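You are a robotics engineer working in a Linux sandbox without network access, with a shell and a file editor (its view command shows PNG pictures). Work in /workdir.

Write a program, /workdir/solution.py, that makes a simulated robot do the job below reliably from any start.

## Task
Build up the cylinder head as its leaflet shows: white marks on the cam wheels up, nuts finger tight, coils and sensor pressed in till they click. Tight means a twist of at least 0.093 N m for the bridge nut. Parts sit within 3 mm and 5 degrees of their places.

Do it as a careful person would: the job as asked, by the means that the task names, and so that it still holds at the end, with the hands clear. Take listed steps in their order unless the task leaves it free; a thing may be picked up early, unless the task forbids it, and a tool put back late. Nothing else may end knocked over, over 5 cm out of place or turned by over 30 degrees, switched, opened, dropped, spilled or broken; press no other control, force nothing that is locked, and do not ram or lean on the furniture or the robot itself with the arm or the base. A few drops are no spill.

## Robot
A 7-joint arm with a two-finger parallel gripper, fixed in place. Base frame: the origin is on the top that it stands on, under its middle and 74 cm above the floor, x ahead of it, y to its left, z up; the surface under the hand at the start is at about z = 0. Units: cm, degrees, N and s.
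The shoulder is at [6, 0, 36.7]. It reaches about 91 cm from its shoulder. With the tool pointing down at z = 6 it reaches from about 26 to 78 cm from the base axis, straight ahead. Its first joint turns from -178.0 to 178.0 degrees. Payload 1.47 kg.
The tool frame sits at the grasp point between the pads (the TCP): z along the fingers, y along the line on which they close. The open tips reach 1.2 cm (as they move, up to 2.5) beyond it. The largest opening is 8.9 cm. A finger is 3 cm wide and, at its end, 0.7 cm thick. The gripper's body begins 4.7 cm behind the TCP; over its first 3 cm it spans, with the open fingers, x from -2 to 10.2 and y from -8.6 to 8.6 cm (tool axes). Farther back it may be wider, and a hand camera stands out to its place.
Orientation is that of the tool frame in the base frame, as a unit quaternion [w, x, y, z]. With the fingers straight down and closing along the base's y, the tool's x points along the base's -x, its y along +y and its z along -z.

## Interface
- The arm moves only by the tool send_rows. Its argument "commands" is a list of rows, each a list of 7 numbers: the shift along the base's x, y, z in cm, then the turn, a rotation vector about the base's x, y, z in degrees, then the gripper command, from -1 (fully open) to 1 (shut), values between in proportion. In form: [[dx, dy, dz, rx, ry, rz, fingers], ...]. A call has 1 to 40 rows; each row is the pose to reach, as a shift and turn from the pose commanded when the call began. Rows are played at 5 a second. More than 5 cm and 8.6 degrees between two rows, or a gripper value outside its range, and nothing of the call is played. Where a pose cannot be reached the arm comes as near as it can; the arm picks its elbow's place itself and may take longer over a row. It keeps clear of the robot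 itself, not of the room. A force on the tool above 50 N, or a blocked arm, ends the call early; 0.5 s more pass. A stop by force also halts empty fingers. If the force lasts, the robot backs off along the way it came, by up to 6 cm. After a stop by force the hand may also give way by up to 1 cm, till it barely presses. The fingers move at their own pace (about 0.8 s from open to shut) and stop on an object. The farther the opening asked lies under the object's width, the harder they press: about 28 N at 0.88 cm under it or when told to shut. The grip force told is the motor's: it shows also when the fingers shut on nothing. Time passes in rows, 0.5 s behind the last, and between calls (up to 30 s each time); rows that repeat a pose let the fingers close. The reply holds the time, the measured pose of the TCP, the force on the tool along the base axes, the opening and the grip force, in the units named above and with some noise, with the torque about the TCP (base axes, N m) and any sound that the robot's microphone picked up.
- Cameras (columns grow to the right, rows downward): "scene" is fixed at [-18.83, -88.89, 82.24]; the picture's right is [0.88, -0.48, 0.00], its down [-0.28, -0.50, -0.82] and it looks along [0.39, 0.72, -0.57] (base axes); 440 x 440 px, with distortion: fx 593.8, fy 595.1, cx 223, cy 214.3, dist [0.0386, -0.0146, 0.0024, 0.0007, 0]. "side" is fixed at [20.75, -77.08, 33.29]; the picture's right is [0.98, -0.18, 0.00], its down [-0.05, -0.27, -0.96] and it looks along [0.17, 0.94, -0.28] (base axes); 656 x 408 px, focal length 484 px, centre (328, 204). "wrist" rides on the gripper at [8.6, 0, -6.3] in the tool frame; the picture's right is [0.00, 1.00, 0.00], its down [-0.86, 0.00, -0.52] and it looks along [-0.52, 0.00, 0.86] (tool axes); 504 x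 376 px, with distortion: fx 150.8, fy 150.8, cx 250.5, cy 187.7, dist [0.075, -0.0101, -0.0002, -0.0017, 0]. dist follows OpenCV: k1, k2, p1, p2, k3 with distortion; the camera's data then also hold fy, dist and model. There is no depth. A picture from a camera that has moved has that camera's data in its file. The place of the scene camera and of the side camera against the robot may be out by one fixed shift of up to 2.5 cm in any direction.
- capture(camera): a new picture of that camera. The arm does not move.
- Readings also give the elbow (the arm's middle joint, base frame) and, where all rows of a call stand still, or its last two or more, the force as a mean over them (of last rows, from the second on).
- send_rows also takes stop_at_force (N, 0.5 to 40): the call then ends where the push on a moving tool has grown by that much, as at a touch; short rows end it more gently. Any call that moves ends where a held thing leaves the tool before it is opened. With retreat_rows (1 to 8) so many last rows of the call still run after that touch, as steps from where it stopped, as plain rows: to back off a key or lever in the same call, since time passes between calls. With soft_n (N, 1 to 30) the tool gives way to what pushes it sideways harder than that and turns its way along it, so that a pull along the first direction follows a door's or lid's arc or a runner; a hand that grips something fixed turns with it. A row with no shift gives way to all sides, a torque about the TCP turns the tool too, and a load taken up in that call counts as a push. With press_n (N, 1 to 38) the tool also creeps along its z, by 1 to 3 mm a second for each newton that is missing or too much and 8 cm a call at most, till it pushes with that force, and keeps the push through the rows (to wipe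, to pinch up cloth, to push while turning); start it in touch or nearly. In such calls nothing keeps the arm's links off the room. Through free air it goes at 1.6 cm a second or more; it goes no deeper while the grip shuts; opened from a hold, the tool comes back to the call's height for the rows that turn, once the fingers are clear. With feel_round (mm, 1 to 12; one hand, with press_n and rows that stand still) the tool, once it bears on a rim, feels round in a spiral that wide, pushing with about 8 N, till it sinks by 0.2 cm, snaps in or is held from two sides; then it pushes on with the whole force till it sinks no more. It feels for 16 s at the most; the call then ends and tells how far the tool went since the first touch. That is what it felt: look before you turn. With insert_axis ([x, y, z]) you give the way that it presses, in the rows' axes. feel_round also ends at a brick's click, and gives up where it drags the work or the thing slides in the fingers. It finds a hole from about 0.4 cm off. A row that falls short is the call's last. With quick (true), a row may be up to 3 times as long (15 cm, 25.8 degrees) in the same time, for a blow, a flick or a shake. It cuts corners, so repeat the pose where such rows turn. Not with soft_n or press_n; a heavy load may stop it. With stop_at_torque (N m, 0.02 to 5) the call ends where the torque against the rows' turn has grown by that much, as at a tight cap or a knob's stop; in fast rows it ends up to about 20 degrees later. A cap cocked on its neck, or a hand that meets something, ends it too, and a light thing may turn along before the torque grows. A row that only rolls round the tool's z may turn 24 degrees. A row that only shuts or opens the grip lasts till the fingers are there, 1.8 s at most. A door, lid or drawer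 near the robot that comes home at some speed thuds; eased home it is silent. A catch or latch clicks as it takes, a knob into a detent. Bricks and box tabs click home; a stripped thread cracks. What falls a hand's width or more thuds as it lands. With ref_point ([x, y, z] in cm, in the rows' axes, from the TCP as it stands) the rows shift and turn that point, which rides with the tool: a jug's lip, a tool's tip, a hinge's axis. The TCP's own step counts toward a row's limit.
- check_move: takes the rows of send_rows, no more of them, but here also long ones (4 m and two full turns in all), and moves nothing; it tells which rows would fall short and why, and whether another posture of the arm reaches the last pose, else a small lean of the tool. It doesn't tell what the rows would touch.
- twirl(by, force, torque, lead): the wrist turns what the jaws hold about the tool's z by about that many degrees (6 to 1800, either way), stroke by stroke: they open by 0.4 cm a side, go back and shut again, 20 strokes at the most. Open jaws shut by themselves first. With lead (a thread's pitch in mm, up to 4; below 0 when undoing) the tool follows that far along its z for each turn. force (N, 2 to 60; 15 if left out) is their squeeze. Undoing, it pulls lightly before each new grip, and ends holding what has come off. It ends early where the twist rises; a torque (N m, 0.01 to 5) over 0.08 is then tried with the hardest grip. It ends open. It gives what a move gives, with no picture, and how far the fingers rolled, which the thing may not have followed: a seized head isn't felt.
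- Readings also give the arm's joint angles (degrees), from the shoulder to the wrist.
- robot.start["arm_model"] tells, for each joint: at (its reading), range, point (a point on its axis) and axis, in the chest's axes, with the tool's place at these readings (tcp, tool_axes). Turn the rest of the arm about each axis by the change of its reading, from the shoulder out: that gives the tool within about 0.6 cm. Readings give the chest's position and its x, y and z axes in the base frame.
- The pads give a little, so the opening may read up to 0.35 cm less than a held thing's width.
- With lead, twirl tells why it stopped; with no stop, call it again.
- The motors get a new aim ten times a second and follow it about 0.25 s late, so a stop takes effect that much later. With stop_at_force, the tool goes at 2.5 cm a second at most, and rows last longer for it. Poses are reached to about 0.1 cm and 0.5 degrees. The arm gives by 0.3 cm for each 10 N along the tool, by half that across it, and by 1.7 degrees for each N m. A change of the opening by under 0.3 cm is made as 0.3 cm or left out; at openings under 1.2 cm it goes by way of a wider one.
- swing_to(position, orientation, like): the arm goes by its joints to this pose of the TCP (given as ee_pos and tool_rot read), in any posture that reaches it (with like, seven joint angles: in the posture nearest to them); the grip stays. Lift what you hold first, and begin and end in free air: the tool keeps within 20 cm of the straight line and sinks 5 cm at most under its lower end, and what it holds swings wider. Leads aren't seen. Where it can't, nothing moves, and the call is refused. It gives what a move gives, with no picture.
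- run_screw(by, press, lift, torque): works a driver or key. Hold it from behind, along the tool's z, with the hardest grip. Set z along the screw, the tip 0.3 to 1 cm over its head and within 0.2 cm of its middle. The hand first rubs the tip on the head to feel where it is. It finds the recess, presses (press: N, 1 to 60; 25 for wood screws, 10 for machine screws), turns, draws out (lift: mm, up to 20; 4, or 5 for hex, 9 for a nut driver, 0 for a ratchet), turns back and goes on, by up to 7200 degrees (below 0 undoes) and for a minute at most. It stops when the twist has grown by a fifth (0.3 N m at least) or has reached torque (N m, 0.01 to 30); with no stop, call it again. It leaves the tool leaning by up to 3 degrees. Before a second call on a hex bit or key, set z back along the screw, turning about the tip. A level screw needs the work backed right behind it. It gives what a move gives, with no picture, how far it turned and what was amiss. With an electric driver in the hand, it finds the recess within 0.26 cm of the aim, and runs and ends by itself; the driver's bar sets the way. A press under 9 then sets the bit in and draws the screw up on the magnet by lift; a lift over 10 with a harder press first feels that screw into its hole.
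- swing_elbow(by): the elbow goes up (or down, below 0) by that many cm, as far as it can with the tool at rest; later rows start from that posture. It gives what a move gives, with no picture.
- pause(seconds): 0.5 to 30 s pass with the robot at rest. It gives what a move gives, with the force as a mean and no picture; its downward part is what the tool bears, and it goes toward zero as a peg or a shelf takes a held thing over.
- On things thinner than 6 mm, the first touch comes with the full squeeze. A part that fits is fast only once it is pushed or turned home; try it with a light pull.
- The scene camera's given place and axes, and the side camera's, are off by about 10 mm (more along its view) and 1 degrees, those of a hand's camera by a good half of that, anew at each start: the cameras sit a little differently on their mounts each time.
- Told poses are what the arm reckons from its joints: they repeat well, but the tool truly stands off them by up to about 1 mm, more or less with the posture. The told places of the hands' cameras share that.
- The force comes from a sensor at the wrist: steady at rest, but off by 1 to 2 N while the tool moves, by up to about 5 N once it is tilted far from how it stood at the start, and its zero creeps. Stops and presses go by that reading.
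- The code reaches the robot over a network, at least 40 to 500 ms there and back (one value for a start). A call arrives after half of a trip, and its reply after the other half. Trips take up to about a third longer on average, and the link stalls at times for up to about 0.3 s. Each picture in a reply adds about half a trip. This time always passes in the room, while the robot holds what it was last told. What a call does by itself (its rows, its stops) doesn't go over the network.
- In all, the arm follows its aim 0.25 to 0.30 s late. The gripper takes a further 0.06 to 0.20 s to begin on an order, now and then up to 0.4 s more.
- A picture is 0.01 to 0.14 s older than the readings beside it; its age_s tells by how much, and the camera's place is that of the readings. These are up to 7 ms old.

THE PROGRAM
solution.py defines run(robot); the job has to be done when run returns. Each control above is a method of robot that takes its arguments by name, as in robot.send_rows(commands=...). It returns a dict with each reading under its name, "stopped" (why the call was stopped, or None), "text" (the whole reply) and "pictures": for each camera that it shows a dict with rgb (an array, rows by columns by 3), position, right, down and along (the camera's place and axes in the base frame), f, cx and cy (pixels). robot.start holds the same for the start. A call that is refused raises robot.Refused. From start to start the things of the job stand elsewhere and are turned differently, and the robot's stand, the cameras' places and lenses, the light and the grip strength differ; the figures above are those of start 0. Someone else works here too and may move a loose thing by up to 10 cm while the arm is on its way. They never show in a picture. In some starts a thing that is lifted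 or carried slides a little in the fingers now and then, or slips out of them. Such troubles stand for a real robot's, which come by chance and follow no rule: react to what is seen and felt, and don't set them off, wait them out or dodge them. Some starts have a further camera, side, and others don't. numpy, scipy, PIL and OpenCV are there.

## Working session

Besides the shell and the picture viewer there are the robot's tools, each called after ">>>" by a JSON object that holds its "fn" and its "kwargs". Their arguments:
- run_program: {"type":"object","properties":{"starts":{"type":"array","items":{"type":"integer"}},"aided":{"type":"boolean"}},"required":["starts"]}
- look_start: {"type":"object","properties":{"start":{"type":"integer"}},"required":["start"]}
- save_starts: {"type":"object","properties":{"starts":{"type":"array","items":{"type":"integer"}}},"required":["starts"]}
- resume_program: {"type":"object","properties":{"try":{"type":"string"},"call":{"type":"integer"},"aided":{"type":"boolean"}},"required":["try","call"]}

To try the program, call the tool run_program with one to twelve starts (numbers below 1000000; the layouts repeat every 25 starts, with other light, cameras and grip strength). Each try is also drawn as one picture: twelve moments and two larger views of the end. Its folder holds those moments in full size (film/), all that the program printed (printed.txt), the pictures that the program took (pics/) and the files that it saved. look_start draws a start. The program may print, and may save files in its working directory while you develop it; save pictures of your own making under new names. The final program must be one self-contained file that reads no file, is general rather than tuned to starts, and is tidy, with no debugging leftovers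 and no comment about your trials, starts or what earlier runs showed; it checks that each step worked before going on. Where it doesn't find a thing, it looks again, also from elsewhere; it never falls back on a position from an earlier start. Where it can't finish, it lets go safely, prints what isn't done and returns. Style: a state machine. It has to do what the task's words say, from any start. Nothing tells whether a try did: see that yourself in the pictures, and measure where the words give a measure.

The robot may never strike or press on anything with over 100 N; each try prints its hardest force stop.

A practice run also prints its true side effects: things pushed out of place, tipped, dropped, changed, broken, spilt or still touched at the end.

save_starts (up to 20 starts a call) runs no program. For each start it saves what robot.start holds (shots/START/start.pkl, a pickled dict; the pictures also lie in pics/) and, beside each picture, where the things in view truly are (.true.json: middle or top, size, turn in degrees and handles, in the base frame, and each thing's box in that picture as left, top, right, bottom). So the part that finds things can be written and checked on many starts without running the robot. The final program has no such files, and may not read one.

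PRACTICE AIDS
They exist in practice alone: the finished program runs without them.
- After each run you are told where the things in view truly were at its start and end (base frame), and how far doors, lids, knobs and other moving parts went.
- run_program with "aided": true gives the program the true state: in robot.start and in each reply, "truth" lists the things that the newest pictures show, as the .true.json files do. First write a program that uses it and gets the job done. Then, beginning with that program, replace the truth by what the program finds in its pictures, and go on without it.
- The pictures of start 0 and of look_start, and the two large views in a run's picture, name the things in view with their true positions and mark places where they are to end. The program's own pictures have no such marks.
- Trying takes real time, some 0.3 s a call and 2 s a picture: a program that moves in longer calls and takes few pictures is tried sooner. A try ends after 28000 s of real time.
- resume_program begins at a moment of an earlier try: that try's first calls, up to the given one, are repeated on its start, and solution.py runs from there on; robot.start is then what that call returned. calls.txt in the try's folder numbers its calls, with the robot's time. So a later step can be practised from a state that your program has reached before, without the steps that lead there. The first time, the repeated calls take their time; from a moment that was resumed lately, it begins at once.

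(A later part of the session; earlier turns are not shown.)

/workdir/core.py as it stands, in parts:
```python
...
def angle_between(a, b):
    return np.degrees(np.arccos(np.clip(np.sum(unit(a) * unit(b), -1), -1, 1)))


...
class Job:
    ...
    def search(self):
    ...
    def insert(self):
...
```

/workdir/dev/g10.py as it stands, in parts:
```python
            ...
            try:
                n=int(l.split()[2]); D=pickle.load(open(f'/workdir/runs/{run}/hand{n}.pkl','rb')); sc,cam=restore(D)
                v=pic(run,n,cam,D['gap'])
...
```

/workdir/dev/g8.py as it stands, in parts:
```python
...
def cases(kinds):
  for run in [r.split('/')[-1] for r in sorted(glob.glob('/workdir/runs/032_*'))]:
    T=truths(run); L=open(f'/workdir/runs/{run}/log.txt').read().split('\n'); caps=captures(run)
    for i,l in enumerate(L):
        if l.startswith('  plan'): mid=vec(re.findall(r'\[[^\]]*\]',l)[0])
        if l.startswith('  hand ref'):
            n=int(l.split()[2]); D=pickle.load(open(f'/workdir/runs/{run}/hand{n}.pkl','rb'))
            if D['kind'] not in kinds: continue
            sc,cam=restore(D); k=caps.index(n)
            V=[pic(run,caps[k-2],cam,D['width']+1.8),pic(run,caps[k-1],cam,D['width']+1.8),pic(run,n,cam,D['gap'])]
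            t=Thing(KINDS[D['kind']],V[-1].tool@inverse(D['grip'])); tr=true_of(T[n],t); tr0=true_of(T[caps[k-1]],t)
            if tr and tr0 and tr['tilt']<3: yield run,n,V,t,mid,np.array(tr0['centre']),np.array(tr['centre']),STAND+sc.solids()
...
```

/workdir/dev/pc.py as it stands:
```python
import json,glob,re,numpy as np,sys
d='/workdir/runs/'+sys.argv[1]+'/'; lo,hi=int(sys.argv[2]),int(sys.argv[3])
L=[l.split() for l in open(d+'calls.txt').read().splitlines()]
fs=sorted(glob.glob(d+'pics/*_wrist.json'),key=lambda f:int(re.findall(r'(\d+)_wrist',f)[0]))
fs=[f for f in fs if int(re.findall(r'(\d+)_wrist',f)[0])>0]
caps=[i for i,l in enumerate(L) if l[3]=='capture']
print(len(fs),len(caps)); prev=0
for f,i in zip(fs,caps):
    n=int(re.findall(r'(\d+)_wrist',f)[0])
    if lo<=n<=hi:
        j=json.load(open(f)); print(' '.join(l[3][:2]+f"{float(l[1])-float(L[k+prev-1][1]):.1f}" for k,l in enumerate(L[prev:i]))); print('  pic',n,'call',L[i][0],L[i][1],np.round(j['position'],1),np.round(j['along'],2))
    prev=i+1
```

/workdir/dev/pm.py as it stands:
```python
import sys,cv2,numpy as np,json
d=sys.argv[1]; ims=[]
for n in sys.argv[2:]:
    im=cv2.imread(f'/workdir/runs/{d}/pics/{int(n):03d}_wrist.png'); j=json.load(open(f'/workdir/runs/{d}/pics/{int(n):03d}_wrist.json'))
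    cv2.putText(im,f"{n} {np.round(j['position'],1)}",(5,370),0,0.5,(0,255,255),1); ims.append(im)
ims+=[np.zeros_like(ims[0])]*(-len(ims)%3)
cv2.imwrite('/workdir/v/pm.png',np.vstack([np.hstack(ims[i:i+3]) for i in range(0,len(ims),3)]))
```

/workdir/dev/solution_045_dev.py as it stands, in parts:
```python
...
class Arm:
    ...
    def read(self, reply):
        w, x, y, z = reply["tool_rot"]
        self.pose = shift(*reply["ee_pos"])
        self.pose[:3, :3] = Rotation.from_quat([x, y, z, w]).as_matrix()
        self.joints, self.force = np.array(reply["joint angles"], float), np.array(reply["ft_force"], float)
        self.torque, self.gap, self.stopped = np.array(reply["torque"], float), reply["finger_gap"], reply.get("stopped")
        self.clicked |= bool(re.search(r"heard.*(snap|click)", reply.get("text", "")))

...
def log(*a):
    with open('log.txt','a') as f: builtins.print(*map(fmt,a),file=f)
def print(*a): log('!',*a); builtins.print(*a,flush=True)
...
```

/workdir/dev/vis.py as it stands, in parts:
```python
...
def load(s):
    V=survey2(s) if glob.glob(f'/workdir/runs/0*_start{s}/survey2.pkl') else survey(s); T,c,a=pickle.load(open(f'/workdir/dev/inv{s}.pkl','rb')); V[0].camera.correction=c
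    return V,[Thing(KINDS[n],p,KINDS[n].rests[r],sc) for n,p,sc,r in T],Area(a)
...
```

View /workdir/runs/045_start219/film.png

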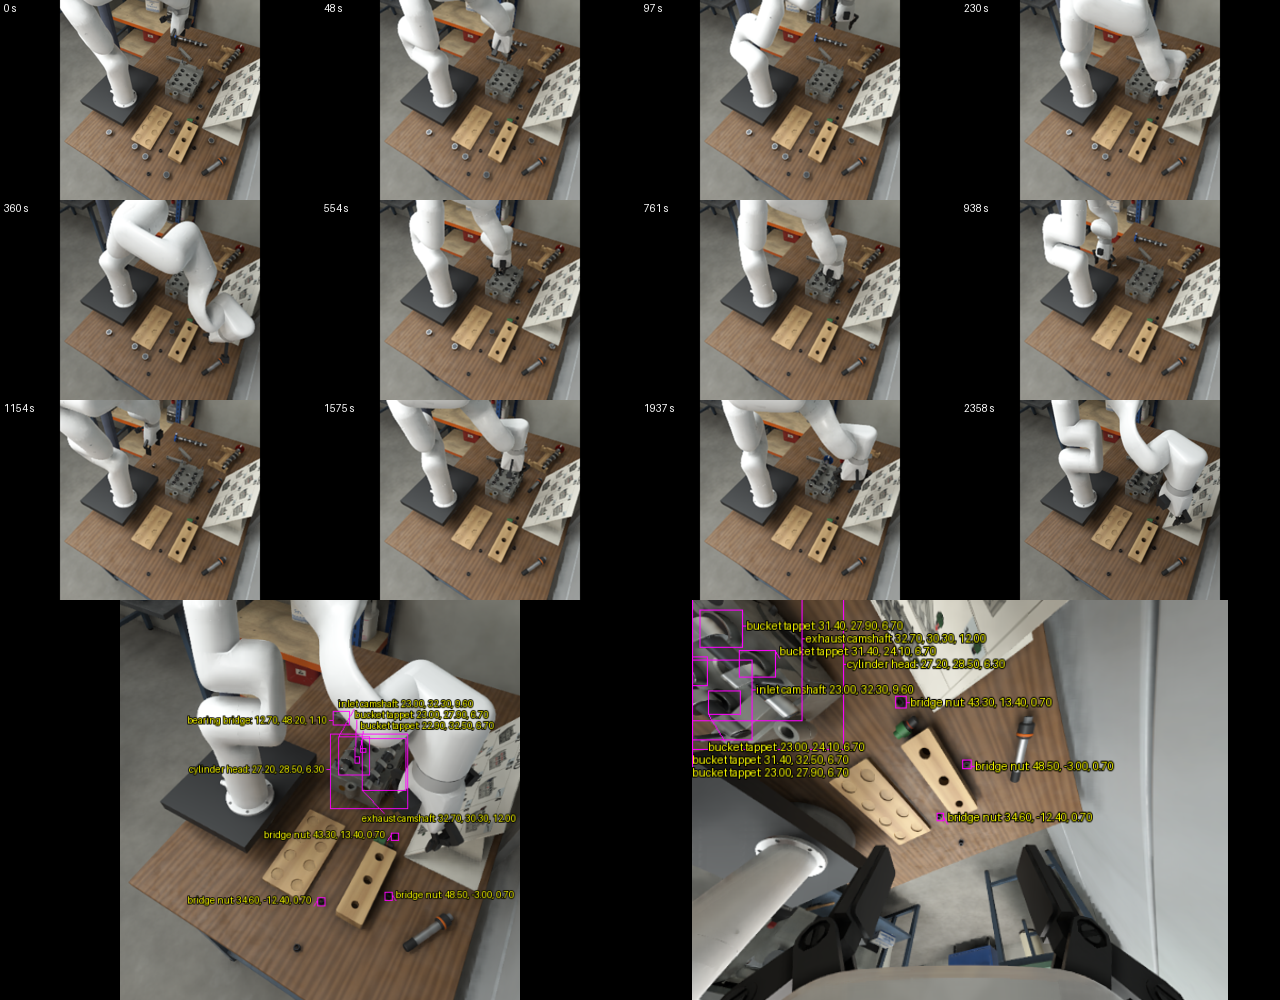

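```bash
cd /workdir && python3 - <<'E'
import glob,re,collections
n=0
for f in sorted(glob.glob('runs/0[34]*_start*/log.txt')):
    L=open(f).read().splitlines()
    if len(L)<400: continue
    n+=1; kind=None; state=None
    for i,l in enumerate(L):
        if l.startswith('  plan'): kind=' '.join(l.split()[2:4]).split('[')[0]
        if re.match('[A-Z_]+ #',l): state=l.split()[0]
        if 'SLID' in l: print(f[5:17],'slide',kind,state,l[l.index('SLID'):][:80])
        if 'left the tool' in l and l.startswith('    stopped') and state!='RECOVER': print(f[5:17],'DROP ',kind,state,l.split()[1],l[l.rindex('['):])
print(n)
E
```

```text
032_start61/ DROP  tappet  PICK send_rows [58.0 -27.4 16.15] 0.00
032_start61/ DROP  tappet  PICK send_rows [50.2 -28.5 7.26] 0.00
032_start65/ DROP  tappet  PICK send_rows [42.1 -0.75 7.87] 0.00
033_start76/ slide tappet  INSERT SLID [-0.01 0.01 -0.40] [-2.22 -0.43 0.01] 2.76 T[-0.01 -0.07 -0.43]t2
033_start81/ slide exhaust camshaft CARRY SLID [-0.08 0.01 0.12] [-0.79 0.54 -0.59] 3.85 T[-0.11 -0.08 -0.01]t5
033_start81/ slide bridge  CARRY SLID [-0.07 -0.11 0.47] [3.33 -0.73 -0.49] 1.99 T[0.12 1.48 -2.46]t48
033_start81/ slide bridge  SET_DOWN SLID [0.14 0.21 -1.26] [9.42 -4.13 0.38] 1.99 T[0.19 0.34 -1.36]t10
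033_start81/ slide bridge  INSERT SLID [0.14 0.01 0.18] [0.05 -0.31 -0.10] 1.99 T[0.14 0.11 0.10]t0
033_start82/ DROP  tappet  CARRY swing_to [39.4 -11.55 14.93] 0.00
033_start82/ slide tappet  CARRY SLID [-0.15 -0.09 0.66] [1.10 -2.60 0.08] 2.80 T[0.19 -0.27 -0.12]t179
033_start82/ slide nut  CARRY SLID [-0.02 -0.07 0.51] [1.02 0.41 0.00] 1.28 T[24.3 -29.0 -16.95]t0
033_start82/ DROP  nut  CARRY swing_to [20.8 40.6 17.49] 0.00
033_start83/ slide tappet  INSERT SLID [-0.15 0.03 -0.42] [0.05 1.03 0.01] 2.77 T[-0.14 0.05 -0.39]t1
033_start83/ slide coil  INSERT SLID [0.17 -0.00 -0.89] [0.04 -1.44 -0.00] 2.96 
033_start83/ slide coil  INSERT SLID [-0.41 0.03 -1.29] [-0.02 1.07 0.00] 2.96 
033_start84/ slide tappet  CARRY SLID [-0.05 0.01 -0.40] [0.19 0.37 0.00] 2.77 T[0.03 0.04 -0.32]t0
033_start84/ DROP  tappet  CARRY swing_to [11.74 33.4 15.33] 0.00
033_start84/ DROP  bridge  PICK send_rows [22.4 58.8 12.83] 0.00
033_start84/ DROP  bridge  PICK send_rows [22.9 59.0 6.66] 0.00
033_start84/ slide coil  SET_DOWN SLID [0.01 0.01 0.08] [0.71 0.79 -0.23] 1.98 
036_start117 slide tappet  INSERT SLID [-0.12 -0.10 -0.24] [-1.54 1.52 0.00] 2.76 T[-0.06 -0.00 -0.19]t1
036_start117 slide tappet  INSERT SLID [-0.06 -0.06 -0.29] [-0.20 0.08 -0.00] 2.76 T[0.05 0.03 -0.26]t1
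036_start117 DROP  tappet  CARRY swing_to [48.7 -35.1 15.85] 0.00
036_start71/ DROP  tappet  CARRY swing_to [40.0 -15.72 15.47] 0.00
036_start71/ slide tappet  CARRY SLID [-0.01 -0.01 -0.41] [-0.21 0.25 -0.00] 2.76 T[0.15 0.15 -0.37]t0
036_start71/ DROP  tappet  PICK send_rows [21.5 -16.01 9.53] 0.00
036_start71/ slide exhaust camshaft CARRY SLID [-0.15 0.02 0.22] [1.18 -1.53 -0.08] 1.99 T[-0.16 0.33 -0.04]t8
036_start72/ slide exhaust camshaft CARRY SLID [0.00 -0.02 -0.26] [-3.35 5.41 -0.25] 2.04 T[0.13 0.09 -0.38]t6
036_start72/ slide sensor  SET_DOWN SLID [0.17 -0.17 -0.61] [-0.23 -0.50 0.06] 5.43 
036_start73/ DROP  tappet  PICK send_rows [46.3 -44.3 7.55] 0.00
036_start73/ slide exhaust camshaft INSERT SLID [-0.05 -0.00 0.12] [-0.79 1.71 -0.10] 3.80 T[-0.05 -0.17 0.05]t1
036_start73/ DROP  bridge  PICK send_rows [11.88 34.2 6.65] 0.00
036_start73/ slide coil  SET_DOWN SLID [0.06 -0.05 -0.48] [-0.72 -0.53 -0.02] 1.92 
041_start127 slide bridge  SET_DOWN SLID [0.00 -0.00 -0.26] [-1.62 -1.90 -0.02] 2.00 T[0.06 -0.14 -0.31]t3
041_start127 DROP  bridge  CARRY swing_to [37.5 31.8 16.53] 0.00
041_start127 slide bridge  SET_DOWN SLID [0.32 -0.13 -0.26] [-1.50 0.39 -1.89] 2.08 T[0.18 0.02 -0.18]t36
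041_start127 slide bridge  SET_DOWN SLID [0.37 -0.18 -0.30] [-1.71 0.51 -2.19] 2.08 T[0.19 -0.08 -0.20]t35
041_start127 DROP  bridge  PICK send_rows [19.87 51.5 8.06] 0.00
041_start129 DROP  coil  PICK send_rows [55.1 -19.82 15.75] 1.60
041_start136 slide tappet  INSERT SLID [-0.09 -0.09 -0.23] [-0.71 0.63 0.00] 2.75 T[-0.11 0.05 -0.22]t0
041_start136 slide tappet  INSERT SLID [0.02 0.06 -0.28] [-0.16 -0.49 -0.01] 2.75 T[-0.01 -0.10 -0.14]t4
041_start144 slide coil  SET_DOWN SLID [-0.17 0.01 0.05] [-0.02 -0.63 -0.04] 1.96 
041_start155 slide inlet camshaft CARRY SLID [-0.10 0.06 0.11] [-0.10 0.76 -0.54] 1.99 T[-0.15 -0.21 0.01]t7
041_start159 slide inlet camshaft CARRY SLID [0.09 -0.03 0.18] [-1.57 -0.51 -0.28] 2.00 T[0.25 -0.01 0.02]t6
041_start173 slide sensor  SET_DOWN SLID [0.05 -0.02 -0.03] [0.60 4.55 0.05] 1.55 
045_start206 DROP  tappet  PICK send_rows [30.3 -38.8 7.54] 0.00
045_start206 slide tappet  INSERT SLID [-0.01 -0.00 -0.30] [-0.70 0.16 0.00] 2.77 
045_start206 slide tappet  INSERT SLID [-0.01 -0.03 -0.24] [-0.44 0.06 -0.00] 2.77 
045_start206 slide bridge  SET_DOWN SLID [0.05 0.16 -0.56] [7.97 -3.57 -0.22] 1.99 
045_start212 slide inlet camshaft INSERT SLID [-0.01 0.01 -0.27] [3.85 0.03 -0.11] 3.84 
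045_start212 slide coil  CARRY SLID [-0.12 -0.16 0.21] [0.30 -0.10 -0.38] 2.92 
045_start212 slide coil  CARRY SLID [-0.04 0.35 0.17] [0.35 0.11 -0.48] 2.99 
045_start213 slide tappet  CARRY SLID [0.05 0.05 -0.01] [2.27 -2.38 0.02] 2.81 
045_start213 slide coil  CARRY SLID [-0.06 -0.02 -0.21] [0.01 -0.38 0.20] 2.92 
045_start214 slide tappet  INSERT SLID [-0.02 0.07 -0.29] [1.37 0.30 0.01] 2.75 
045_start214 slide tappet  INSERT SLID [-0.00 -0.02 -0.26] [-0.28 -0.48 0.00] 2.75 
045_start214 DROP  tappet  PICK send_rows [10.93 26.5 12.07] 0.00
045_start214 DROP  bridge  CARRY swing_to [18.41 47.7 16.63] 0.00
045_start214 DROP  bridge  PICK send_rows [6.44 60.5 6.74] 0.00
045_start214 slide bridge  INSERT SLID [0.06 0.01 -0.24] [1.08 -0.22 0.13] 2.01 
045_start214 DROP  nut  CARRY swing_to [51.0 -0.02 20.0] 0.00
045_start215 DROP  bridge  PICK send_rows [11.53 38.9 12.75] 0.00
045_start216 DROP  tappet  PICK send_rows [32.6 -30.2 7.20] 0.00
045_start216 slide tappet  INSERT SLID [0.08 0.00 -0.26] [0.02 0.44 -0.00] 2.75 
045_start216 DROP  inlet camshaft CARRY swing_to [21.1 40.5 16.70] 0.00
045_start216 slide exhaust camshaft CARRY SLID [-0.02 -0.07 0.17] [-1.42 0.82 0.26] 3.83 
045_start217 DROP  tappet  PICK send_rows [44.0 -8.68 7.95] 0.00
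045_start217 DROP  exhaust camshaft PICK send_rows [41.6 50.3 7.94] 0.00
045_start217 slide nut  CARRY SLID [-0.15 0.25 -0.25] [2.10 1.26 -0.01] 1.27 
045_start217 DROP  coil  CARRY swing_to [11.14 45.0 13.21] 0.00
045_start218 DROP  tappet  PICK send_rows [31.5 -30.4 7.56] 0.00
045_start218 DROP  tappet  PICK send_rows [23.1 -9.38 13.71] 0.00
045_start221 slide nut  CARRY SLID [-0.07 0.18 -0.12] [0.45 0.30 -0.02] 1.28 
50
```

```bash
cd /workdir && cat src/62_grips.py
```

```text
# ---------------------------------------------------------------------------------------------------------
# Ways to hold the parts
# ---------------------------------------------------------------------------------------------------------

PAD_HALF_WIDTH, PAD_LENGTH = 1.55, 3.4
SPINS = turn(Z, np.arange(0.0, 360.0, 15.0))
ENDS = turn(Z, [0.0, 180.0])


@dataclass(eq=False)
class Grip:
    """The tool's pose in a part's frame, the part's width there, and whether it can be fitted while held so."""
    tool: np.ndarray
    width: float
    cost: float = 0.0
    fits: bool = True


@dataclass
class Section:
    """A piece of a part that the pads can take: `span` along the z axis of each of the `frames`.

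    A slant of 0 points the tool down that axis, one of 90 across it, and the pads end `reach` beyond it. Along
    the axis they are placed by their lowest corner (`floors`) or by their middle (`middles`). The part's
    `weight` acts at the height `balance`.
    """
    width: float
    span: tuple
    slants: tuple
    reaches: tuple
    floors: tuple = ()
    middles: tuple = ()
    frames: tuple = (np.eye(4),)
    weight: float = 0.0
    balance: float = 0.0

    def hold(self, tool, heights):
        """How firmly the pads lie on the axis at these heights, from 0 at their border to 1."""
        x, _, z = apply(inverse(tool), lattice(0, 0, heights)).T
        tip = tip_reach(self.width)
        return ramp(np.minimum.reduce([PAD_HALF_WIDTH - np.abs(x), tip - z, z - tip + PAD_LENGTH]), 0.0, 0.7) + 1e-9

    def grips(self):
        heights, anywhere = spread(*self.span, 0.05), spread(-6, 6, 0.05)
        for slant, reach in itertools.product(self.slants, self.reaches):
            level = turn(Y, -float(slant)) @ POINTING_DOWN
            corners = apply(level, lattice(BOTH * PAD_HALF_WIDTH, 0, tip_reach(self.width)))
            level = moved(level, [reach - corners[:, 0].max(), 0, -corners[:, 2].min()])
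            middle = np.average(anywhere, weights=self.hold(level, anywhere))
            for height in [*self.floors, *np.subtract(self.middles, middle)]:
                tool = moved(level, height * Z)
                hold = self.hold(tool, heights)
                held = 0.05 * hold.sum()
                strain = self.weight * abs(np.average(heights, weights=hold) - self.balance) / held
                if held > 0.2 and strain < 14:
                    cost = 0.5 / held + 0.06 * strain + 0.05 * abs(reach - PAD_HALF_WIDTH)
                    yield from (Grip(frame @ tool @ end, self.width, cost) for frame in self.frames for end in ENDS)


def shaft_frames(spins, y=0.0, z=0.0):
    """Frames whose z axis runs along a part's x axis, and whose x axis points down at a spin of 0."""
    return shift(0, y, z) @ turn(X, np.asarray(spins, float)) @ turn(Y, 90.0)


SLANTS = np.arange(0, 181, 15)
LOBES = Section(3.7, (-4.65, 0.4), (75, 90, 105), (1.4,), (), (-2.1,), shaft_frames([0, -15, 15], 0.35), 6.7, -1.7)
CAM_SECTIONS = [LOBES, replace(LOBES, slants=(60, 120), reaches=(1.45,)), replace(LOBES, slants=(45, 52, 128, 135), reaches=(1.9,)),
                replace(LOBES, frames=shaft_frames([165, 180, 195], 0.35)),
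                replace(LOBES, width=3.0, frames=shaft_frames([70, 90, 110, 250, 270, 290])),
                Section(2.04, (0.4, 3.75), (90,), (1.0,), (), (2.07,), shaft_frames(np.arange(0, 360, 15)), 6.7, -1.7)]
BRIDGE_FACES = shaft_frames([0, 90, 180, 270], z=1.07)
SECTIONS = {
    TAPPET: [Section(2.8, (0, 2.6), SLANTS[:7], (1.15, 1.55, 2.1), (0.3, 1.25), frames=(shift(), flipped(2.6)))],
    INLET_CAM: CAM_SECTIONS,
    EXHAUST_CAM: CAM_SECTIONS,
    BRIDGE: [Section(2.0, (-7.3, 7.3), SLANTS[2:7], (0.75,), (), np.arange(-6.4, 6.5, 1.6), BRIDGE_FACES, 1.4),
             Section(2.0, (-3.0, 3.0), (75, 90), (0.35,), (), (0.0,), BRIDGE_FACES @ shift(-0.72), 1.4)],
    NUT: [Section(1.4, (0.25, 1.3), SLANTS[:7], (0.55, 1.0, 1.55, 2.1), (0.42,)),
          Section(1.4, (0.25, 1.3), (97,), (0.52,), (0.4,)),
          Section(1.6, (0.9, 1.35), SLANTS[:7], (0.6, 1.55, 2.1), (0.2,), frames=(flipped(1.35),))],
    COIL: [Section(3.0, (9.75, 12.45), SLANTS[:10], (0.9, 1.25, 1.55, 2.1), (8.8, 9.5, 10.3), weight=1.9, balance=7.5),
           Section(2.0, (0, 9.75), SLANTS[2:11], (0.8,), (), np.arange(1.4, 8, 1.6), weight=1.9, balance=7.5)],
    SENSOR: [Section(2.6, (2.4, 4.3), SLANTS[:10], (0.5, 1.05, 1.55, 2.1), (1.5, 2.0, 2.5)),
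             Section(1.6, (0, 1.5), SLANTS[4:9], (0.9,), (), (-0.6, -0.1)),
             Section(1.6, (4.3, 5.5), SLANTS[4:9], (0.9,), (), (6.1, 6.4)),
             Section(5.5, (-0.7, 0.7), (0,), (0.8, 1.55, 2.3), (-0.9, -0.4), frames=(shift(z=2.75) @ turn(X, 90.0),))],
}

# How parts are held in their seats: a camshaft to turn it, a coil or the sensor to press it home.
WHEEL_RIM = Section(6.3, (-12.05, -11.05), SLANTS[4:9], (0.6, 1.2), (), (-12.2,), shaft_frames([0]))
SEATED_SECTIONS = {INLET_CAM: WHEEL_RIM, EXHAUST_CAM: WHEEL_RIM,
                   COIL: Section(3.0, (9.75, 12.45), SLANTS[:4], (1.55,), (9.6,), frames=SPINS[:12]),
                   SENSOR: Section(2.6, (2.4, 4.3), SLANTS[:3], (1.55,), (2.75,), frames=SPINS[:12])}


def symmetries(kind):
    return SPINS if kind.is_round else ENDS if kind is BRIDGE else ENDS[:1]


def can_fit(kind, tool):
    """Whether a part held so can be fitted: nuts and bridges have to be held from above and near their middle."""
    slant, middle = angle_between(tool[:3, 2], -Z), apply(inverse(tool), kind.middle)
    return kind not in (NUT, BRIDGE) or slant < 35 and abs(middle[0]) < 2.5


@lru_cache(maxsize=None)
def grips_of(kind):
    """The grips in which nothing but the pads touches the part."""
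    found = []
    for section in SECTIONS[kind]:
        grips, balls = list(section.grips()), np.concatenate(finger_balls(round(section.width + 0.4, 1)))
        room = ball_room(np.array([grip.tool for grip in grips]), balls, kind.solids)
        found += [replace(grip, fits=can_fit(kind, grip.tool)) for grip, gap in zip(grips, room) if gap > 0.05]
    return found


# ---------------------------------------------------------------------------------------------------------
# Ways for the hand to a part's place and away from it
# ---------------------------------------------------------------------------------------------------------

WIDE, NARROW, SNUG, NUT_OPENING = 1.8, 0.8, 0.45, 2.3
HOVER_HEIGHT = 17.5
CARRY_HEIGHTS = np.array([10.0, 13.0, 15.7, HOVER_HEIGHT])
STEEPEST_LEAN = 78.0


@dataclass
class Lane:
    """Straight lines from a place up to where the arm can swing, and the arm's posture up there."""
    stops: list
    joints: np.ndarray


@dataclass
class Visit:
    """A pose of the empty hand, the arm's posture there, and the lane that leads to it."""
    tool: np.ndarray
    joints: np.ndarray
    lane: Lane


@dataclass
class Way:
    """Where the part and the tool are at a place, how far the fingers open there, and the lanes of the empty
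    and the loaded hand."""
    part: np.ndarray
    tool: np.ndarray
    opening: float
    empty: Lane
    loaded: Lane
    cost: float


def load_of(kind, grip):
    """The balls of a held part in the tool frame."""
    return np.c_[apply(inverse(grip.tool), kind.balls[:, :3]), kind.balls[:, 3]]


def lean_cost(tools):
    lean = angle_between(tools[..., :3, 2], -Z) / 45
    return 0.5 * lean + 0.4 * lean ** 2


class Place:
    """A pose at which a part is picked up or put down. It has to rise by `lift` before it can move sideways.

    Where it is `screwed` on, the hand needs room to turn, and would rather hold it on the tool's own axis. The
    fingers open by the first of the `plays` more than its width if there is room for that, else by the second.
    """

    def __init__(self, kind, pose, obstacles, lift=0.7, screwed=False, plays=(WIDE, NARROW)):
        self.kind, self.pose, self.obstacles, self.lift, self.screwed = kind, pose, obstacles, lift, screwed
        self.plays, self.own, self.ways, self.supply = plays, placed(kind.solids, pose), {}, {}

    def choices(self, grip):
        """Those of the part's like poses at which the tool points downward and its tips are above the bench."""
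        parts = self.pose @ symmetries(self.kind)
        tools = parts @ grip.tool
        corners = apply(tools, lattice(BOTH * PAD_HALF_WIDTH, BOTH * (grip.width + self.plays[1] + 1.4) / 2, tip_reach(grip.width)))
        return parts[(angle_between(tools[:, :3, 2], -Z) < STEEPEST_LEAN) & (corners[..., 2].min(1) > TIP_MARGIN)]

    def holding_cost(self, grip):
        return self.screwed * (4 * length(grip.tool[:2, 3]) + angle_between(grip.tool[:3, 2], -Z) / 8)

    def least_cost(self, grip):
        return lean_cost(self.choices(grip) @ grip.tool).min(initial=np.inf) + self.holding_cost(grip)

    def way(self, grip):
        """The best way to the place with that grip, or None."""
        if grip not in self.ways:
            self.supply[grip] = self.find_ways(grip)
            self.reject(grip)
        return self.ways[grip]

    def reject(self, grip):
        """Goes on to the next best way with that grip."""
        self.ways[grip] = next(self.supply[grip], None)

    def find_ways(self, grip):
        parts = self.choices(grip)
        if not len(parts):
            return
        tools, load = parts @ grip.tool, load_of(self.kind, grip)
        most, least = np.add(grip.width, self.plays).tolist()
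        wide, narrow, shut = (hand_room(tools, opening, self.obstacles) for opening in (most, least, grip.width))
        wide = np.minimum(wide, hand_room(tools, most, [BENCH]) + 0.3)
        free = np.flatnonzero((np.minimum(narrow, shut) > 0) & (hand_room(tools, least, [BENCH]) > 0))
        if not len(free):
            return
        joints, costs = best_postures(tools[free], self.obstacles + [BENCH], load)
        costs += lean_cost(tools[free]) + 0.5 * np.maximum(1 - np.minimum(narrow, shut)[free], 0) + 0.3 * (wide[free] < 0.3)
        for k in np.argsort(costs)[:min(np.isfinite(costs).sum(), 5)]:
            tool, opening = tools[free[k]], most if wide[free[k]] > 0.3 else least
            if self.screwed and np.ptp(turning_room(tool, joints[k], self.pose[:3, 3], NUT_OPENING, self.obstacles)) < 70:
                continue
            empty = self.lane(tool, joints[k], opening, NO_LOAD)
            loaded = empty and self.lane(tool, joints[k], grip.width, load)
            if loaded:
                yield Way(parts[free[k]], tool, opening, empty, loaded, costs[k] + self.holding_cost(grip))

    def visits(self, tools, gap, room, most, costs=0.0):
        """Visits to up to so many of the tool poses, the easiest first; `room` is what the hand has to spare at each."""
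        costs = costs + lean_cost(tools) + 0.5 * np.maximum(1 - room, 0)
        free = np.argsort(np.where(room > 0, costs, np.inf))[:min(np.sum(room > 0), 150)]
        if len(free):
            joints, posture_costs = best_postures(tools[free], self.obstacles + [BENCH])
            for k in np.argsort(costs[free] + posture_costs)[:min(np.isfinite(posture_costs).sum(), most)]:
                lane = self.lane(tools[free[k]], joints[k], gap, NO_LOAD)
                if lane:
                    yield Visit(tools[free[k]], joints[k], lane)

    def lane(self, tool, joints, gap, load):
        """A free lane from the tool's pose upward, or None.

        The empty hand would rather back along its fingers. A part is lifted no higher than it has to be.
        """
        back, start = -tool[:3, 2], moved(tool, self.lift * Z * bool(len(load)))
        outward = unit((tool[:3, 3] - SHOULDER) * [1, 1, 0])
        exits = [8 * back, 3 * Z, 9 * unit(back * [1, 1, 0]), 4 * back + 6 * outward]
        balls = np.concatenate([*finger_balls(round(gap, 1)), load])
        for way_out in ([exits[1], exits[0], *exits[2:]] if len(load) else exits):
            stops = [tool, start, moved(start, way_out)]
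            lowest = np.min(apply(stops[-1], balls[:, :3])[:, 2] - balls[:, 3])
            tops = moved(stops[-1], np.outer(np.maximum(CARRY_HEIGHTS - lowest, 0.5), Z))
            roomy = tops[ball_room(tops, balls, self.obstacles + STAND) > 3.0] if len(load) else []
            stops.append([*roomy, tops[-1]][0])
            tools = along(stops, 1.2)
            if (hand_room(tools, gap, self.obstacles + [BENCH]).min() > -0.03
                    and (len(load) or hand_room(tools, gap, self.own).min() > -TIP_MARGIN)
                    and ball_room(along(stops[1:], 1.2), load, self.obstacles + STAND).min() > -0.2):
                track = follow(joints, along(stops, 3.0))
                if track is not None and arm_room(track, self.obstacles + [BENCH], load).min() > 0:
                    return Lane([stop for stop, before in zip(stops[1:], stops) if not np.allclose(stop, before)], track[-1])
        return None


def best_grip(start, end, grips, limit=np.inf):
    """The grip that serves both places best, and its cost; None and infinity if none stays under the limit."""
    bounds = np.array([grip.cost + start.least_cost(grip) for grip in grips])
    bounds += [end.least_cost(grip) if np.isfinite(bound) else 0.0 for grip, bound in zip(grips, bounds)]
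    best, best_cost = None, np.inf
    for k in np.argsort(bounds):
        if bounds[k] + 0.8 >= min(best_cost, limit):
            break
        grip = grips[k]
        if start.way(grip) and end.way(grip):
            cost = grip.cost + start.way(grip).cost + end.way(grip).cost
            if cost < min(best_cost, limit):
                best, best_cost = grip, cost
    return best, best_cost
```

```bash
cd /workdir && sed -n 1090,1112p runs/045_start219/calls.txt | cut -c1-200; python3 dev/pc.py 045_start219 1 2000 | grep -E "call (1093|1098|1104|1107) "; cat src/60_paths.py
```

```text
1090 1709.5 s send_rows
1091 1711.0 s send_rows
1092 1712.2 s pause
1093 1712.5 s capture
1094 1714.1 s send_rows
1095 1715.7 s send_rows
1096 1717.4 s send_rows
1097 1718.7 s pause
1098 1718.8 s capture
1099 1720.9 s swing_to
1100 1722.6 s swing_to
1101 1724.8 s swing_to
1102 1725.0 s check_move
1103 1726.3 s pause
1104 1726.5 s capture
1105 1728.5 s pause
1106 1729.7 s pause
1107 1729.9 s capture
1108 1730.9 s swing_to
1109 1732.7 s pause
1110 1732.9 s check_move
1111 1734.7 s send_rows
1112 1736.6 s send_rows
  pic 1159 call 1093 1712.5 [44.2 72.6 14.8] [ 0.29 -0.07 -0.96]
  pic 1164 call 1098 1718.8 [44.2 72.7 23.8] [ 0.29 -0.07 -0.95]
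  pic 1171 call 1104 1726.5 [28.9 38.1 29.6] [ 0.26 -0.02 -0.97]
  pic 1174 call 1107 1729.9 [28.9 38.1 29.6] [ 0.26 -0.02 -0.97]


# ---------------------------------------------------------------------------------------------------------
# Room for the arm, and paths through it
# ---------------------------------------------------------------------------------------------------------

TIP_MARGIN, HAND_MARGIN, LINK_MARGIN, SWING_MARGIN = 0.12, 0.5, 1.0, 1.5
ROLLS = np.arange(-170.0, 171.0, 4.0)
JOINT_WEIGHTS = np.array([1.0, 1.0, 0.7, 0.8, 0.5, 0.5, 0.25])
STAND_ZONE = [solid.grown(0.5) for solid in STAND]
HAND_BULK = np.array([(0, y, z, 3.6) for y in BOTH * 2.5 for z in (-7, -13)] + [(9.2, 0, -7.4, 2.4), (0, 0, 0, 2.8)])
NO_LOAD = np.zeros((0, 4))


def ball_room(poses, balls, solids):
    return clearance(apply(poses, balls[:, :3]), balls[:, 3], solids) if len(balls) else np.full(poses.shape[:-2], 6.0)


def hand_room(tools, gap, obstacles):
    """The gap that the hand has to spare at each pose."""
    tips, rest = finger_balls(round(gap, 1))
    solids = obstacles + STAND_ZONE
    return np.minimum(ball_room(tools, tips, solids) - TIP_MARGIN, ball_room(tools, rest, solids) - HAND_MARGIN)


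def arm_room(joints, obstacles, load=NO_LOAD):
    """The gap that the arm's links have to spare in each posture, from the room and from the robot itself."""
    centres, radii, carriers = arm_balls(joints)
    carried = np.r_[HAND_BULK, load[::6]]
    hand = apply(tool_pose(joints), carried[:, :3])
    upper, outer, inner, wrist = carriers <= 2, carriers >= 4, carriers <= 4, carriers >= 5
    gaps = [clearance(centres[:, outer], radii[outer], obstacles + STAND), clearance(centres[:, upper], radii[upper], STAND[2:3])]
    for some, some_radii, others in ((hand, carried[:, 3], inner), (centres[:, wrist], radii[wrist], upper)):
        distances = length(some[:, :, None] - centres[:, None, others]) - some_radii[:, None] - radii[others]
        gaps.append(distances.min((1, 2)) - 1.0)
    return np.minimum.reduce(gaps) - LINK_MARGIN


def joint_distance(a, b):
    return length((a - b) * JOINT_WEIGHTS)


def best_postures(tools, obstacles, load=NO_LOAD, tries=6):
    """For each tool pose the best posture that has room, and its cost, which is infinite if there is none."""
    joints = postures(tools, ROLLS)
    costs = posture_cost(joints)
    rows, picks = np.arange(len(tools))[:, None], np.argsort(costs, 1)[:, :2 * tries:2]
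    joints, costs = np.nan_to_num(joints[rows, picks]), costs[rows, picks]
    room = arm_room(joints.reshape(-1, 7), obstacles, load).reshape(costs.shape)
    costs = np.where(room > 0, costs + 0.25 * np.maximum(2 - room, 0), np.inf)
    best = rows[:, 0], np.argmin(costs, 1)
    return joints[best], costs[best]


def along(stops, step):
    """Tool poses on the straight lines through the stops."""
    legs = [blend(a, b, spread(0, 1, step / max(length(b[:3, 3] - a[:3, 3]), step))[1:]) for a, b in zip(stops, stops[1:])]
    return np.concatenate([stops[0][None], *legs])


def follow(joints, tools):
    """The postures in which the arm would follow the tool poses, or None if it cannot."""
    track = []
    for choices in postures(tools, np.clip(joints[6] + 70 * np.linspace(-1, 1, 81) * np.abs(np.linspace(-1, 1, 81)), -172, 172)):
        change, stoop = choices - joints, np.radians(joints[1])
        change[:, 0] += change[:, 2] * np.cos(stoop)
        change[:, 2] *= 0.2 + abs(np.sin(stoop))
        steps = joint_distance(change, 0.0)
        costs = np.where(steps < 30, posture_cost(choices) + steps / 15, np.inf)
        if np.isinf(costs.min()):
            return None
        joints = choices[np.argmin(costs)]
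        track.append(joints)
    return np.array(track)


def turning_room(tool, joints, point, gap, obstacles):
    """By how many degrees, back and on, the arm can turn the tool round the upright line through a point."""
    ends = []
    for side in BOTH:
        angle, track = 0.0, joints[None]
        while abs(angle) < 90 and side * (joints[6] + angle) < 158:
            pose = circled(tool, point, [angle + 10 * side])
            track = follow(track[-1], pose)
            if track is None or hand_room(pose, gap, obstacles) < 0 or arm_room(track, obstacles) < 0:
                break
            angle += 10 * side
        ends.append(angle)
    return ends


def posture_room(joints, gap, load, obstacles):
    """The gap that the hand, its load and the arm have to spare in each posture."""
    tools = tool_pose(joints)
    return np.minimum.reduce([hand_room(tools, gap, obstacles), ball_room(tools, load, obstacles + STAND) - HAND_MARGIN,
                              arm_room(joints, obstacles, load) + 1.0])


def swing_is_free(start, end, gap, load, obstacles):
    """Whether there is room while the joints go evenly from one posture to the other."""
    joints = start + spread(0, 1, 2.5 / max(joint_distance(start, end), 2.5))[:, None] * (end - start)
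    room = posture_room(joints, gap, load, obstacles)
    away = np.minimum(joint_distance(joints, start), joint_distance(joints, end))
    return np.all(room > np.minimum(SWING_MARGIN, min(room[0], room[-1]) - 0.3 + away / 6))


@lru_cache(maxsize=None)
def high_postures():
    """Postures high over the bench, which lead from any side of it to any other."""
    azimuth, radius, height = product(np.arange(-135.0, 136, 22.5), [32.0, 45.0], [20.0, 30.0, 42.0])
    tools = moved(turn(Z, azimuth) @ shift(radius, 0, height) @ POINTING_DOWN, SHOULDER * X)
    joints, costs = best_postures(tools, [])
    return joints[np.isfinite(costs)]


def waypoints(start, goal, gap, load, obstacles):
    """Postures with room to pass through, high ones and ones scattered round the direct way.

    The nearest come first and, with a load, the lowest.
    """
    random, high = np.random.default_rng(0), high_postures().copy()
    share = joint_distance(high, start) / (joint_distance(high, start) + joint_distance(high, goal))
    high[:, 6] = start[6] + share * (goal[6] - start[6])
    scattered = (start + random.uniform(-0.3, 1.3, (500, 1)).clip(0, 1) * (goal - start)
                 + random.uniform(5, 28, (500, 1)) * random.normal(size=(500, 7)) / JOINT_WEIGHTS.clip(0.5))
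    nodes = np.r_[high, scattered[(limit_margin(scattered) > 4) & (scattered[:, 3] > 33)]]
    room = posture_room(nodes, gap, load, obstacles)
    detour = joint_distance(nodes, start) + joint_distance(nodes, goal) + 60 * (np.arange(len(nodes)) >= len(high)) - 5 * room
    detour += 4 * tool_pose(nodes)[:, 2, 3] * bool(len(load))
    return nodes[np.argsort(np.where(room > SWING_MARGIN, detour, np.inf))[:min(np.sum(room > SWING_MARGIN), 220)]]


def swing_path(start, goal, gap, load, obstacles, barred=()):
    """A chain of postures to the goal with room between each two, or None. `barred` are swings that are ruled out.

    Chains are grown from both ends till two of them meet, and the corners of the result are cut.
    """
    def free(a, b):
        return (all(joint_distance(np.array([a, b]), swing).max() > 3 for swing in barred)
                and swing_is_free(a, b, gap, load, obstacles))

    def grow(chains, node, outward):
        for chain in sorted(chains, key=lambda chain: joint_distance(chain[-1], node))[:2] + chains[:len(chains) > 2]:
            if free(*[chain[-1], node][::outward]):
                chains.append(chain + [node])
                return chains[-1]
        return None

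    if free(start, goal):
        return [goal]
    from_start, from_goal = [[start]], [[goal]]
    for node in waypoints(start, goal, gap, load, obstacles):
        there, back = grow(from_start, node, 1), grow(from_goal, node, -1)
        if there and back:
            chain, path = there[1:] + back[-2::-1], [start]
            while chain:
                farthest = next((k for k in range(len(chain) - 1, 0, -1) if free(path[-1], chain[k])), 0)
                path, chain = path + [chain[farthest]], chain[farthest + 1:]
            return path[1:]
    return None
```

```bash
cd /workdir && python3 dev/pm.py 045_start219 1159 1164 1171 1174 && ls runs/045_start219/*.pkl | tail -22 | tr '\n' ' '; ls runs/045_start219/film
```

```text
runs/045_start219/state859.pkl runs/045_start219/state86.pkl runs/045_start219/state903.pkl runs/045_start219/state910.pkl runs/045_start219/state950.pkl runs/045_start219/views1131.pkl runs/045_start219/views1156.pkl runs/045_start219/views1202.pkl runs/045_start219/views1243.pkl runs/045_start219/views1268.pkl runs/045_start219/views1314.pkl runs/045_start219/views1357.pkl runs/045_start219/views1404.pkl runs/045_start219/views1449.pkl runs/045_start219/views1494.pkl runs/045_start219/views1540.pkl runs/045_start219/views180.pkl runs/045_start219/views259.pkl runs/045_start219/views564.pkl runs/045_start219/views755.pkl runs/045_start219/views859.pkl runs/045_start219/views86.pkl 00_0s.png
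01_48s.png
02_97s.png
03_230s.png
04_360s.png
05_554s.png
06_761s.png
07_938s.png
08_1154s.png
09_1575s.png
10_1937s.png
11_2358s.png
```

View /workdir/v/pm.png

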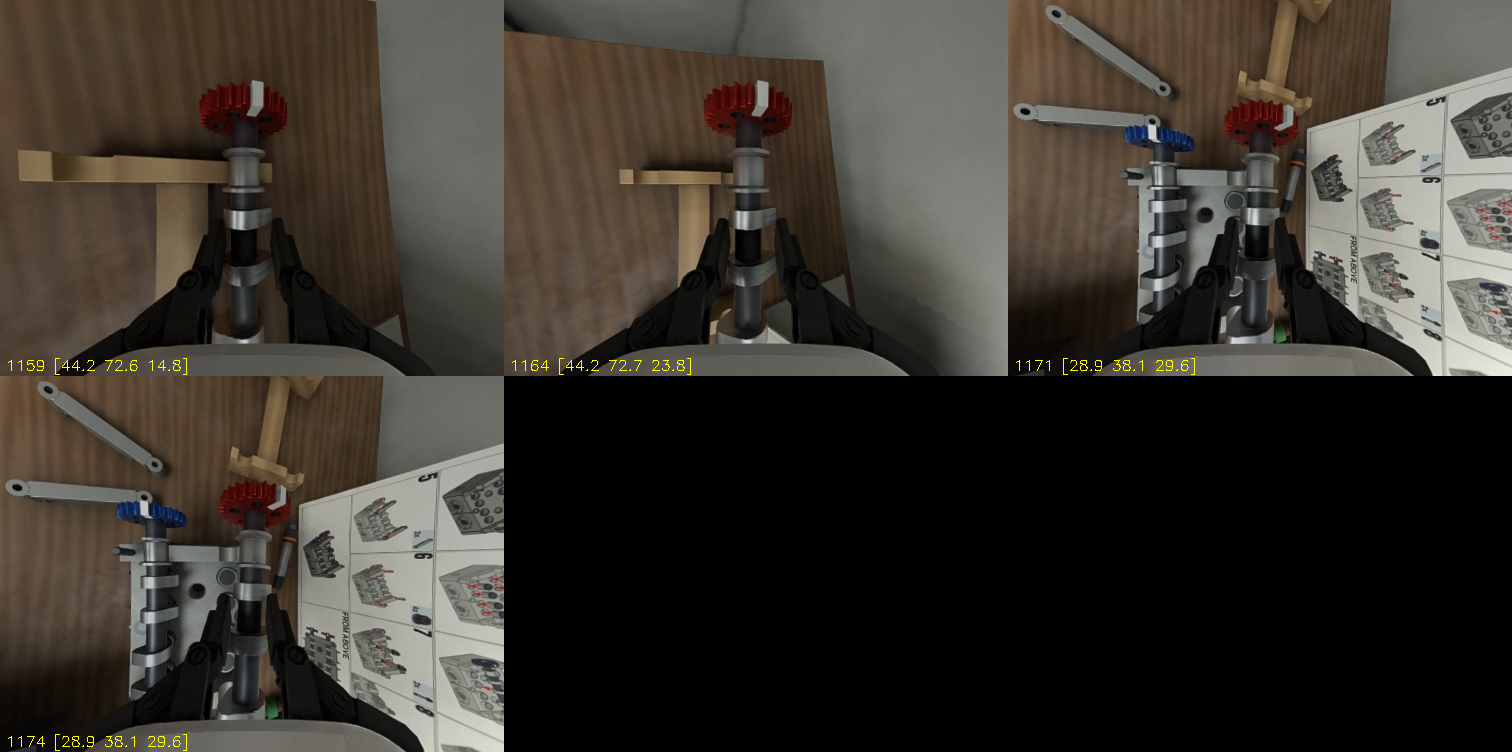

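```bash
cd /workdir && python3 - <<'E'
import glob,re,collections,pickle,sys
sys.path.insert(0,'.')
import numpy as np
from core import *
C=collections.defaultdict(list)
for f in sorted(glob.glob('runs/0[234]*_start*/log.txt')):
    L=open(f).read().splitlines()
    for i,l in enumerate(L):
        m=re.match(r'  plan \d+ (\w+) camshaft.* w ([\d.]+) lean (\d+) (\d+)',l)
        if not m: continue
        j=next((k for k in range(i+1,len(L)) if L[k].startswith('CHOOSE')),len(L)); seg=L[i:j]
        ref=[x for x in seg if x.startswith('  hand ref')]
        if not ref: continue
        n=int(ref[0].split()[2]); spin=None
        try:
            D=pickle.load(open(f.replace('log.txt',f'hand{n}.pkl'),'rb')); T=D['grip']; spin=np.degrees(np.arcsin(abs(T[2,1]))); slant=angle_between(T[:3,2],X)
        except Exception as e: slant=None
        gaps=[float(x.split()[-1] if x.split()[-1][0].isdigit() else x.split()[-2]) for x in seg if x.startswith('  hand') and re.search(r' \d\.\d\d( T.*)? ?$',x)]
        out='drop' if any('left the tool' in x for x in seg) else 'slid' if any('SLID' in x for x in seg) else 'ok'
        C[(m[2],None if spin is None else int(round(spin/15)*15) if m[2]!='2.04' else 0,None if slant is None else int(round(abs(slant-90)/15)*15))].append((out,f[5:17],gaps))
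for k in sorted(C,key=str):
    v=C[k]; print(k,len(v),[(o,f,g) for o,f,g in v if o!='ok'])
E
```

```text
Traceback (most recent call last):
  File "<stdin>", line 18, in <module>
ValueError: could not convert string to float: '0.02]t1'
```

```bash
cd /workdir && cat > dev/camstat.py <<'E'
import glob,re,collections,pickle,sys
sys.path.insert(0,'/workdir')
import numpy as np
from core import *
C=collections.defaultdict(list)
for f in sorted(glob.glob('/workdir/runs/0[2345]*_start*/log.txt')):
    L=open(f).read().splitlines()
    for i,l in enumerate(L):
        m=re.match(r'  plan \d+ (\w+) camshaft.* w ([\d.]+) lean (\d+) (\d+)',l)
        if not m: continue
        j=next((k for k in range(i+1,len(L)) if L[k].startswith('CHOOSE')),len(L)); seg=L[i:j]
        ref=[x for x in seg if x.startswith('  hand ref')]
        if not ref: continue
        n=int(ref[0].split()[2]); spin=None
        try:
            D=pickle.load(open(f.replace('log.txt',f'hand{n}.pkl'),'rb')); T=D['grip']; spin=np.degrees(np.arcsin(abs(T[2,1]))); slant=angle_between(T[:3,2],X)
        except Exception as e: slant=None
        gaps=[x.split(' T[')[0].split()[-1] for x in seg if x.startswith('  hand')]
        out='drop' if any('left the tool' in x for x in seg) else 'slid' if any('SLID' in x for x in seg) else 'ok'
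        C[(m[2],None if spin is None else int(round(spin/15)*15) if m[2]!='2.04' else 0,None if slant is None else int(round(abs(slant-90)/15)*15))].append((out,f[14:26],' '.join(gaps)))
for k in sorted(C,key=str):
    v=C[k]; print(k,len(v),[(o,f,g) for o,f,g in v if o!='ok'])
E
python3 dev/camstat.py
```

```text
('2.04', 0, 0) 12 [('slid', '033_start80/', '2.04 1.99 1.99 1.99 1.99 1.99'), ('slid', '036_start71/', '1.99 1.99 1.99 1.99'), ('slid', '036_start72/', '2.01 2.04 2.01 2.01'), ('slid', '041_start155', '2.04 1.99 1.99 1.99'), ('slid', '041_start159', '2.00 2.00 2.00 2.00')]
('3.70', 0, 0) 56 [('slid', '033_start81/', '3.85 3.85 3.85 3.85'), ('slid', '036_start73/', '3.80 3.80 3.80 3.80'), ('drop', '045_start216', '3.80 3.80'), ('slid', '045_start216', '3.83 3.83 3.83 3.83'), ('drop', '045_start217', '3.85')]
('3.70', 0, 15) 9 []
('3.70', 0, 30) 2 [('slid', '045_start212', '3.84 3.84 3.84 3.84')]
('3.70', 15, 0) 17 []
('3.70', 15, 15) 7 []
('3.70', 15, 30) 11 [('drop', '045_start219', '3.75 3.75 3.01 2.94')]
```

```bash
cd /workdir && grep -B12 -A14 "^! set_down" runs/045_start206/log.txt | cut -c1-170; echo ------; grep -B16 -A26 "^! start_nut" runs/045_start217/log.txt | cut -c1-170
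```

```text
  mark in 1.19 0.87 
  mark ex 0.92 0.94 
CHOOSE #864 t1157 cpu59 m213
  plan 11 bridge [32.7 25.5 1.07] STAGE t0 h0.0 2.96 w 2.00 lean 15 15
PICK #864 t1157 cpu59 m213
  confirm 0.79 0.92 [32.7 25.5 1.07] [-0.03 0.03 0.00] 
  confirm 0.82 0.81 [32.6 25.5 1.07] [-0.05 -0.02 0.00] 
  shut 1.99 2.00 [-0.02 0.00 0.03] [-0.80 -1.20 0.20]
  hand ref 883 0.84 1.99 
CARRY #886 t1185 cpu60 m213
  hand now 888 0.26 1.99 
SET_DOWN #890 t1189 cpu60 m213
! set_down: the hand was stopped on its way down: stopped in row 5: the force on the tool changed by as much as was asked; the commanded pose now lies on the row's line, 
RECOVER #891 t1191 cpu60 m213
CARRY #893 t1194 cpu60 m213
  hand now 895 0.32 1.99 
SET_DOWN #897 t1197 cpu60 m213
  hand now 901 0.34 SLID [0.05 0.16 -0.56] [7.97 -3.57 -0.22] 1.99 
  down [0.01 0.00 0.05] stopped in row 12: the force on the tool changed by as much as was asked; the commanded pose now lies on the row's line, as far along as the tool 
CHOOSE #911 t1216 cpu60 m213
  plan 11 bridge [24.2 41.7 1.07]  1.42 w 2.00 lean 15 15
PICK #911 t1216 cpu60 m213
  confirm 0.87 0.97 [24.2 41.7 1.07] [-0.04 0.02 0.00] 
  confirm 0.87 0.95 [24.2 41.7 1.08] [0.03 0.01 0.00] 
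  shut 1.99 2.00 [-0.12 -0.07 0.02] [-0.70 -1.20 0.40]
  hand ref 929 0.81 1.99 
CARRY #932 t1242 cpu61 m213
------
CARRY #1651 t2702 cpu78 m269
  hand now 1653 0.76 1.43 
    refused swing_to it found no way there; nothing moved
    refused swing_to it found no way there; nothing moved
    refused swing_to it found no way there; nothing moved
INSERT #1660 t2716 cpu78 m269
  hand now 1662 0.66 1.43 
  hand now 1666 0.64 1.43 
  head 0.62 [0.21 0.07 -0.11] 
  lowered True 0.33 [0.60 -1.10 0.90] 1.33
START_NUT #1673 t2732 cpu78 m269
  thread False 0.02 0.54 [0.30 -1.50 0.20] 1.33
  thread False -0.01 0.57 [0.10 -1.50 0.50] 1.33
  thread False -0.01 0.55 [0.40 -1.10 0.20] 1.27
  thread False 0.02 0.51 [0.20 -1.40 0.30] 1.27
  thread False -0.02 0.55 [0.00 -1.10 -0.10] 1.27
! start_nut: the nut's thread did not take
RECOVER #1721 t2808 cpu78 m269
CARRY #1725 t2814 cpu78 m269
  hand now 1727 0.35 SLID [-0.15 0.25 -0.25] [2.10 1.26 -0.01] 1.27 
INSERT #1729 t2817 cpu78 m269
  hand now 1731 0.54 1.27 
  hand now 1735 0.52 1.27 
  head 0.63 [0.22 0.07 -0.09] 
  lowered True -0.03 [0.40 -1.30 0.80] 1.27
START_NUT #1742 t2832 cpu78 m269
  thread True -0.07 -0.08 [-0.80 -1.10 0.40] 1.33
TIGHTEN #1747 t2840 cpu78 m269
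  room -60.00 40.00 [28.2 -10.70 -17.80 161.7 169.1 -29.7 119.6]
  stroke 100.00 40.00 -0.01 [-2.90 -1.80 1.40] 1.27 0 15.38 [174.4 151.4]
  stroke 160.00 40.00 0.00 [-1.40 -4.00 0.80] 1.27 0 15.41 [174.9 150.4]
  stroke 220.00 40.00 -0.02 [-0.80 -4.10 0.30] 1.27 0 15.33 [174.1 152.0]
  stroke 280.00 40.00 -0.00 [-3.20 -2.10 0.90] 1.27 0 15.35 [174.7 150.6]
  stroke 340.00 40.00 -0.02 [-2.60 -2.20 0.20] 1.27 0 15.26 [174.1 151.8]
  stroke 400.00 40.00 0.01 [-1.60 1.70 0.30] 1.27 0 15.28 [175.0 149.9]
  stroke 460.00 40.00 -0.03 [-0.60 -1.40 0.50] 1.27 0 15.28 [174.4 150.8]
  stroke 520.00 40.00 -0.02 [-0.30 -1.20 0.20] 1.27 0 15.25 [175.0 149.8]
  stroke 580.00 40.00 -0.03 [-0.30 -0.60 0.10] 1.27 0 15.26 [175.6 148.9]
  stroke 640.00 40.00 -0.02 [-0.80 -0.60 0.30] 1.27 0 15.18 [174.6 150.1]
  stroke 700.00 40.00 -0.01 [-2.70 -1.80 0.90] 1.27 0 15.16 [174.9 150.5]
  stroke 760.00 40.00 -0.01 [-2.40 -2.10 1.20] 1.27 0 15.14 [175.3 150.2]
  stroke 820.00 40.00 0.00 [-2.00 2.20 0.70] 1.27 0 15.13 [174.5 150.7]
  stroke 880.00 40.00 -0.03 [-0.60 -0.70 0.80] 1.27 0 15.14 [174.9 150.0]
```

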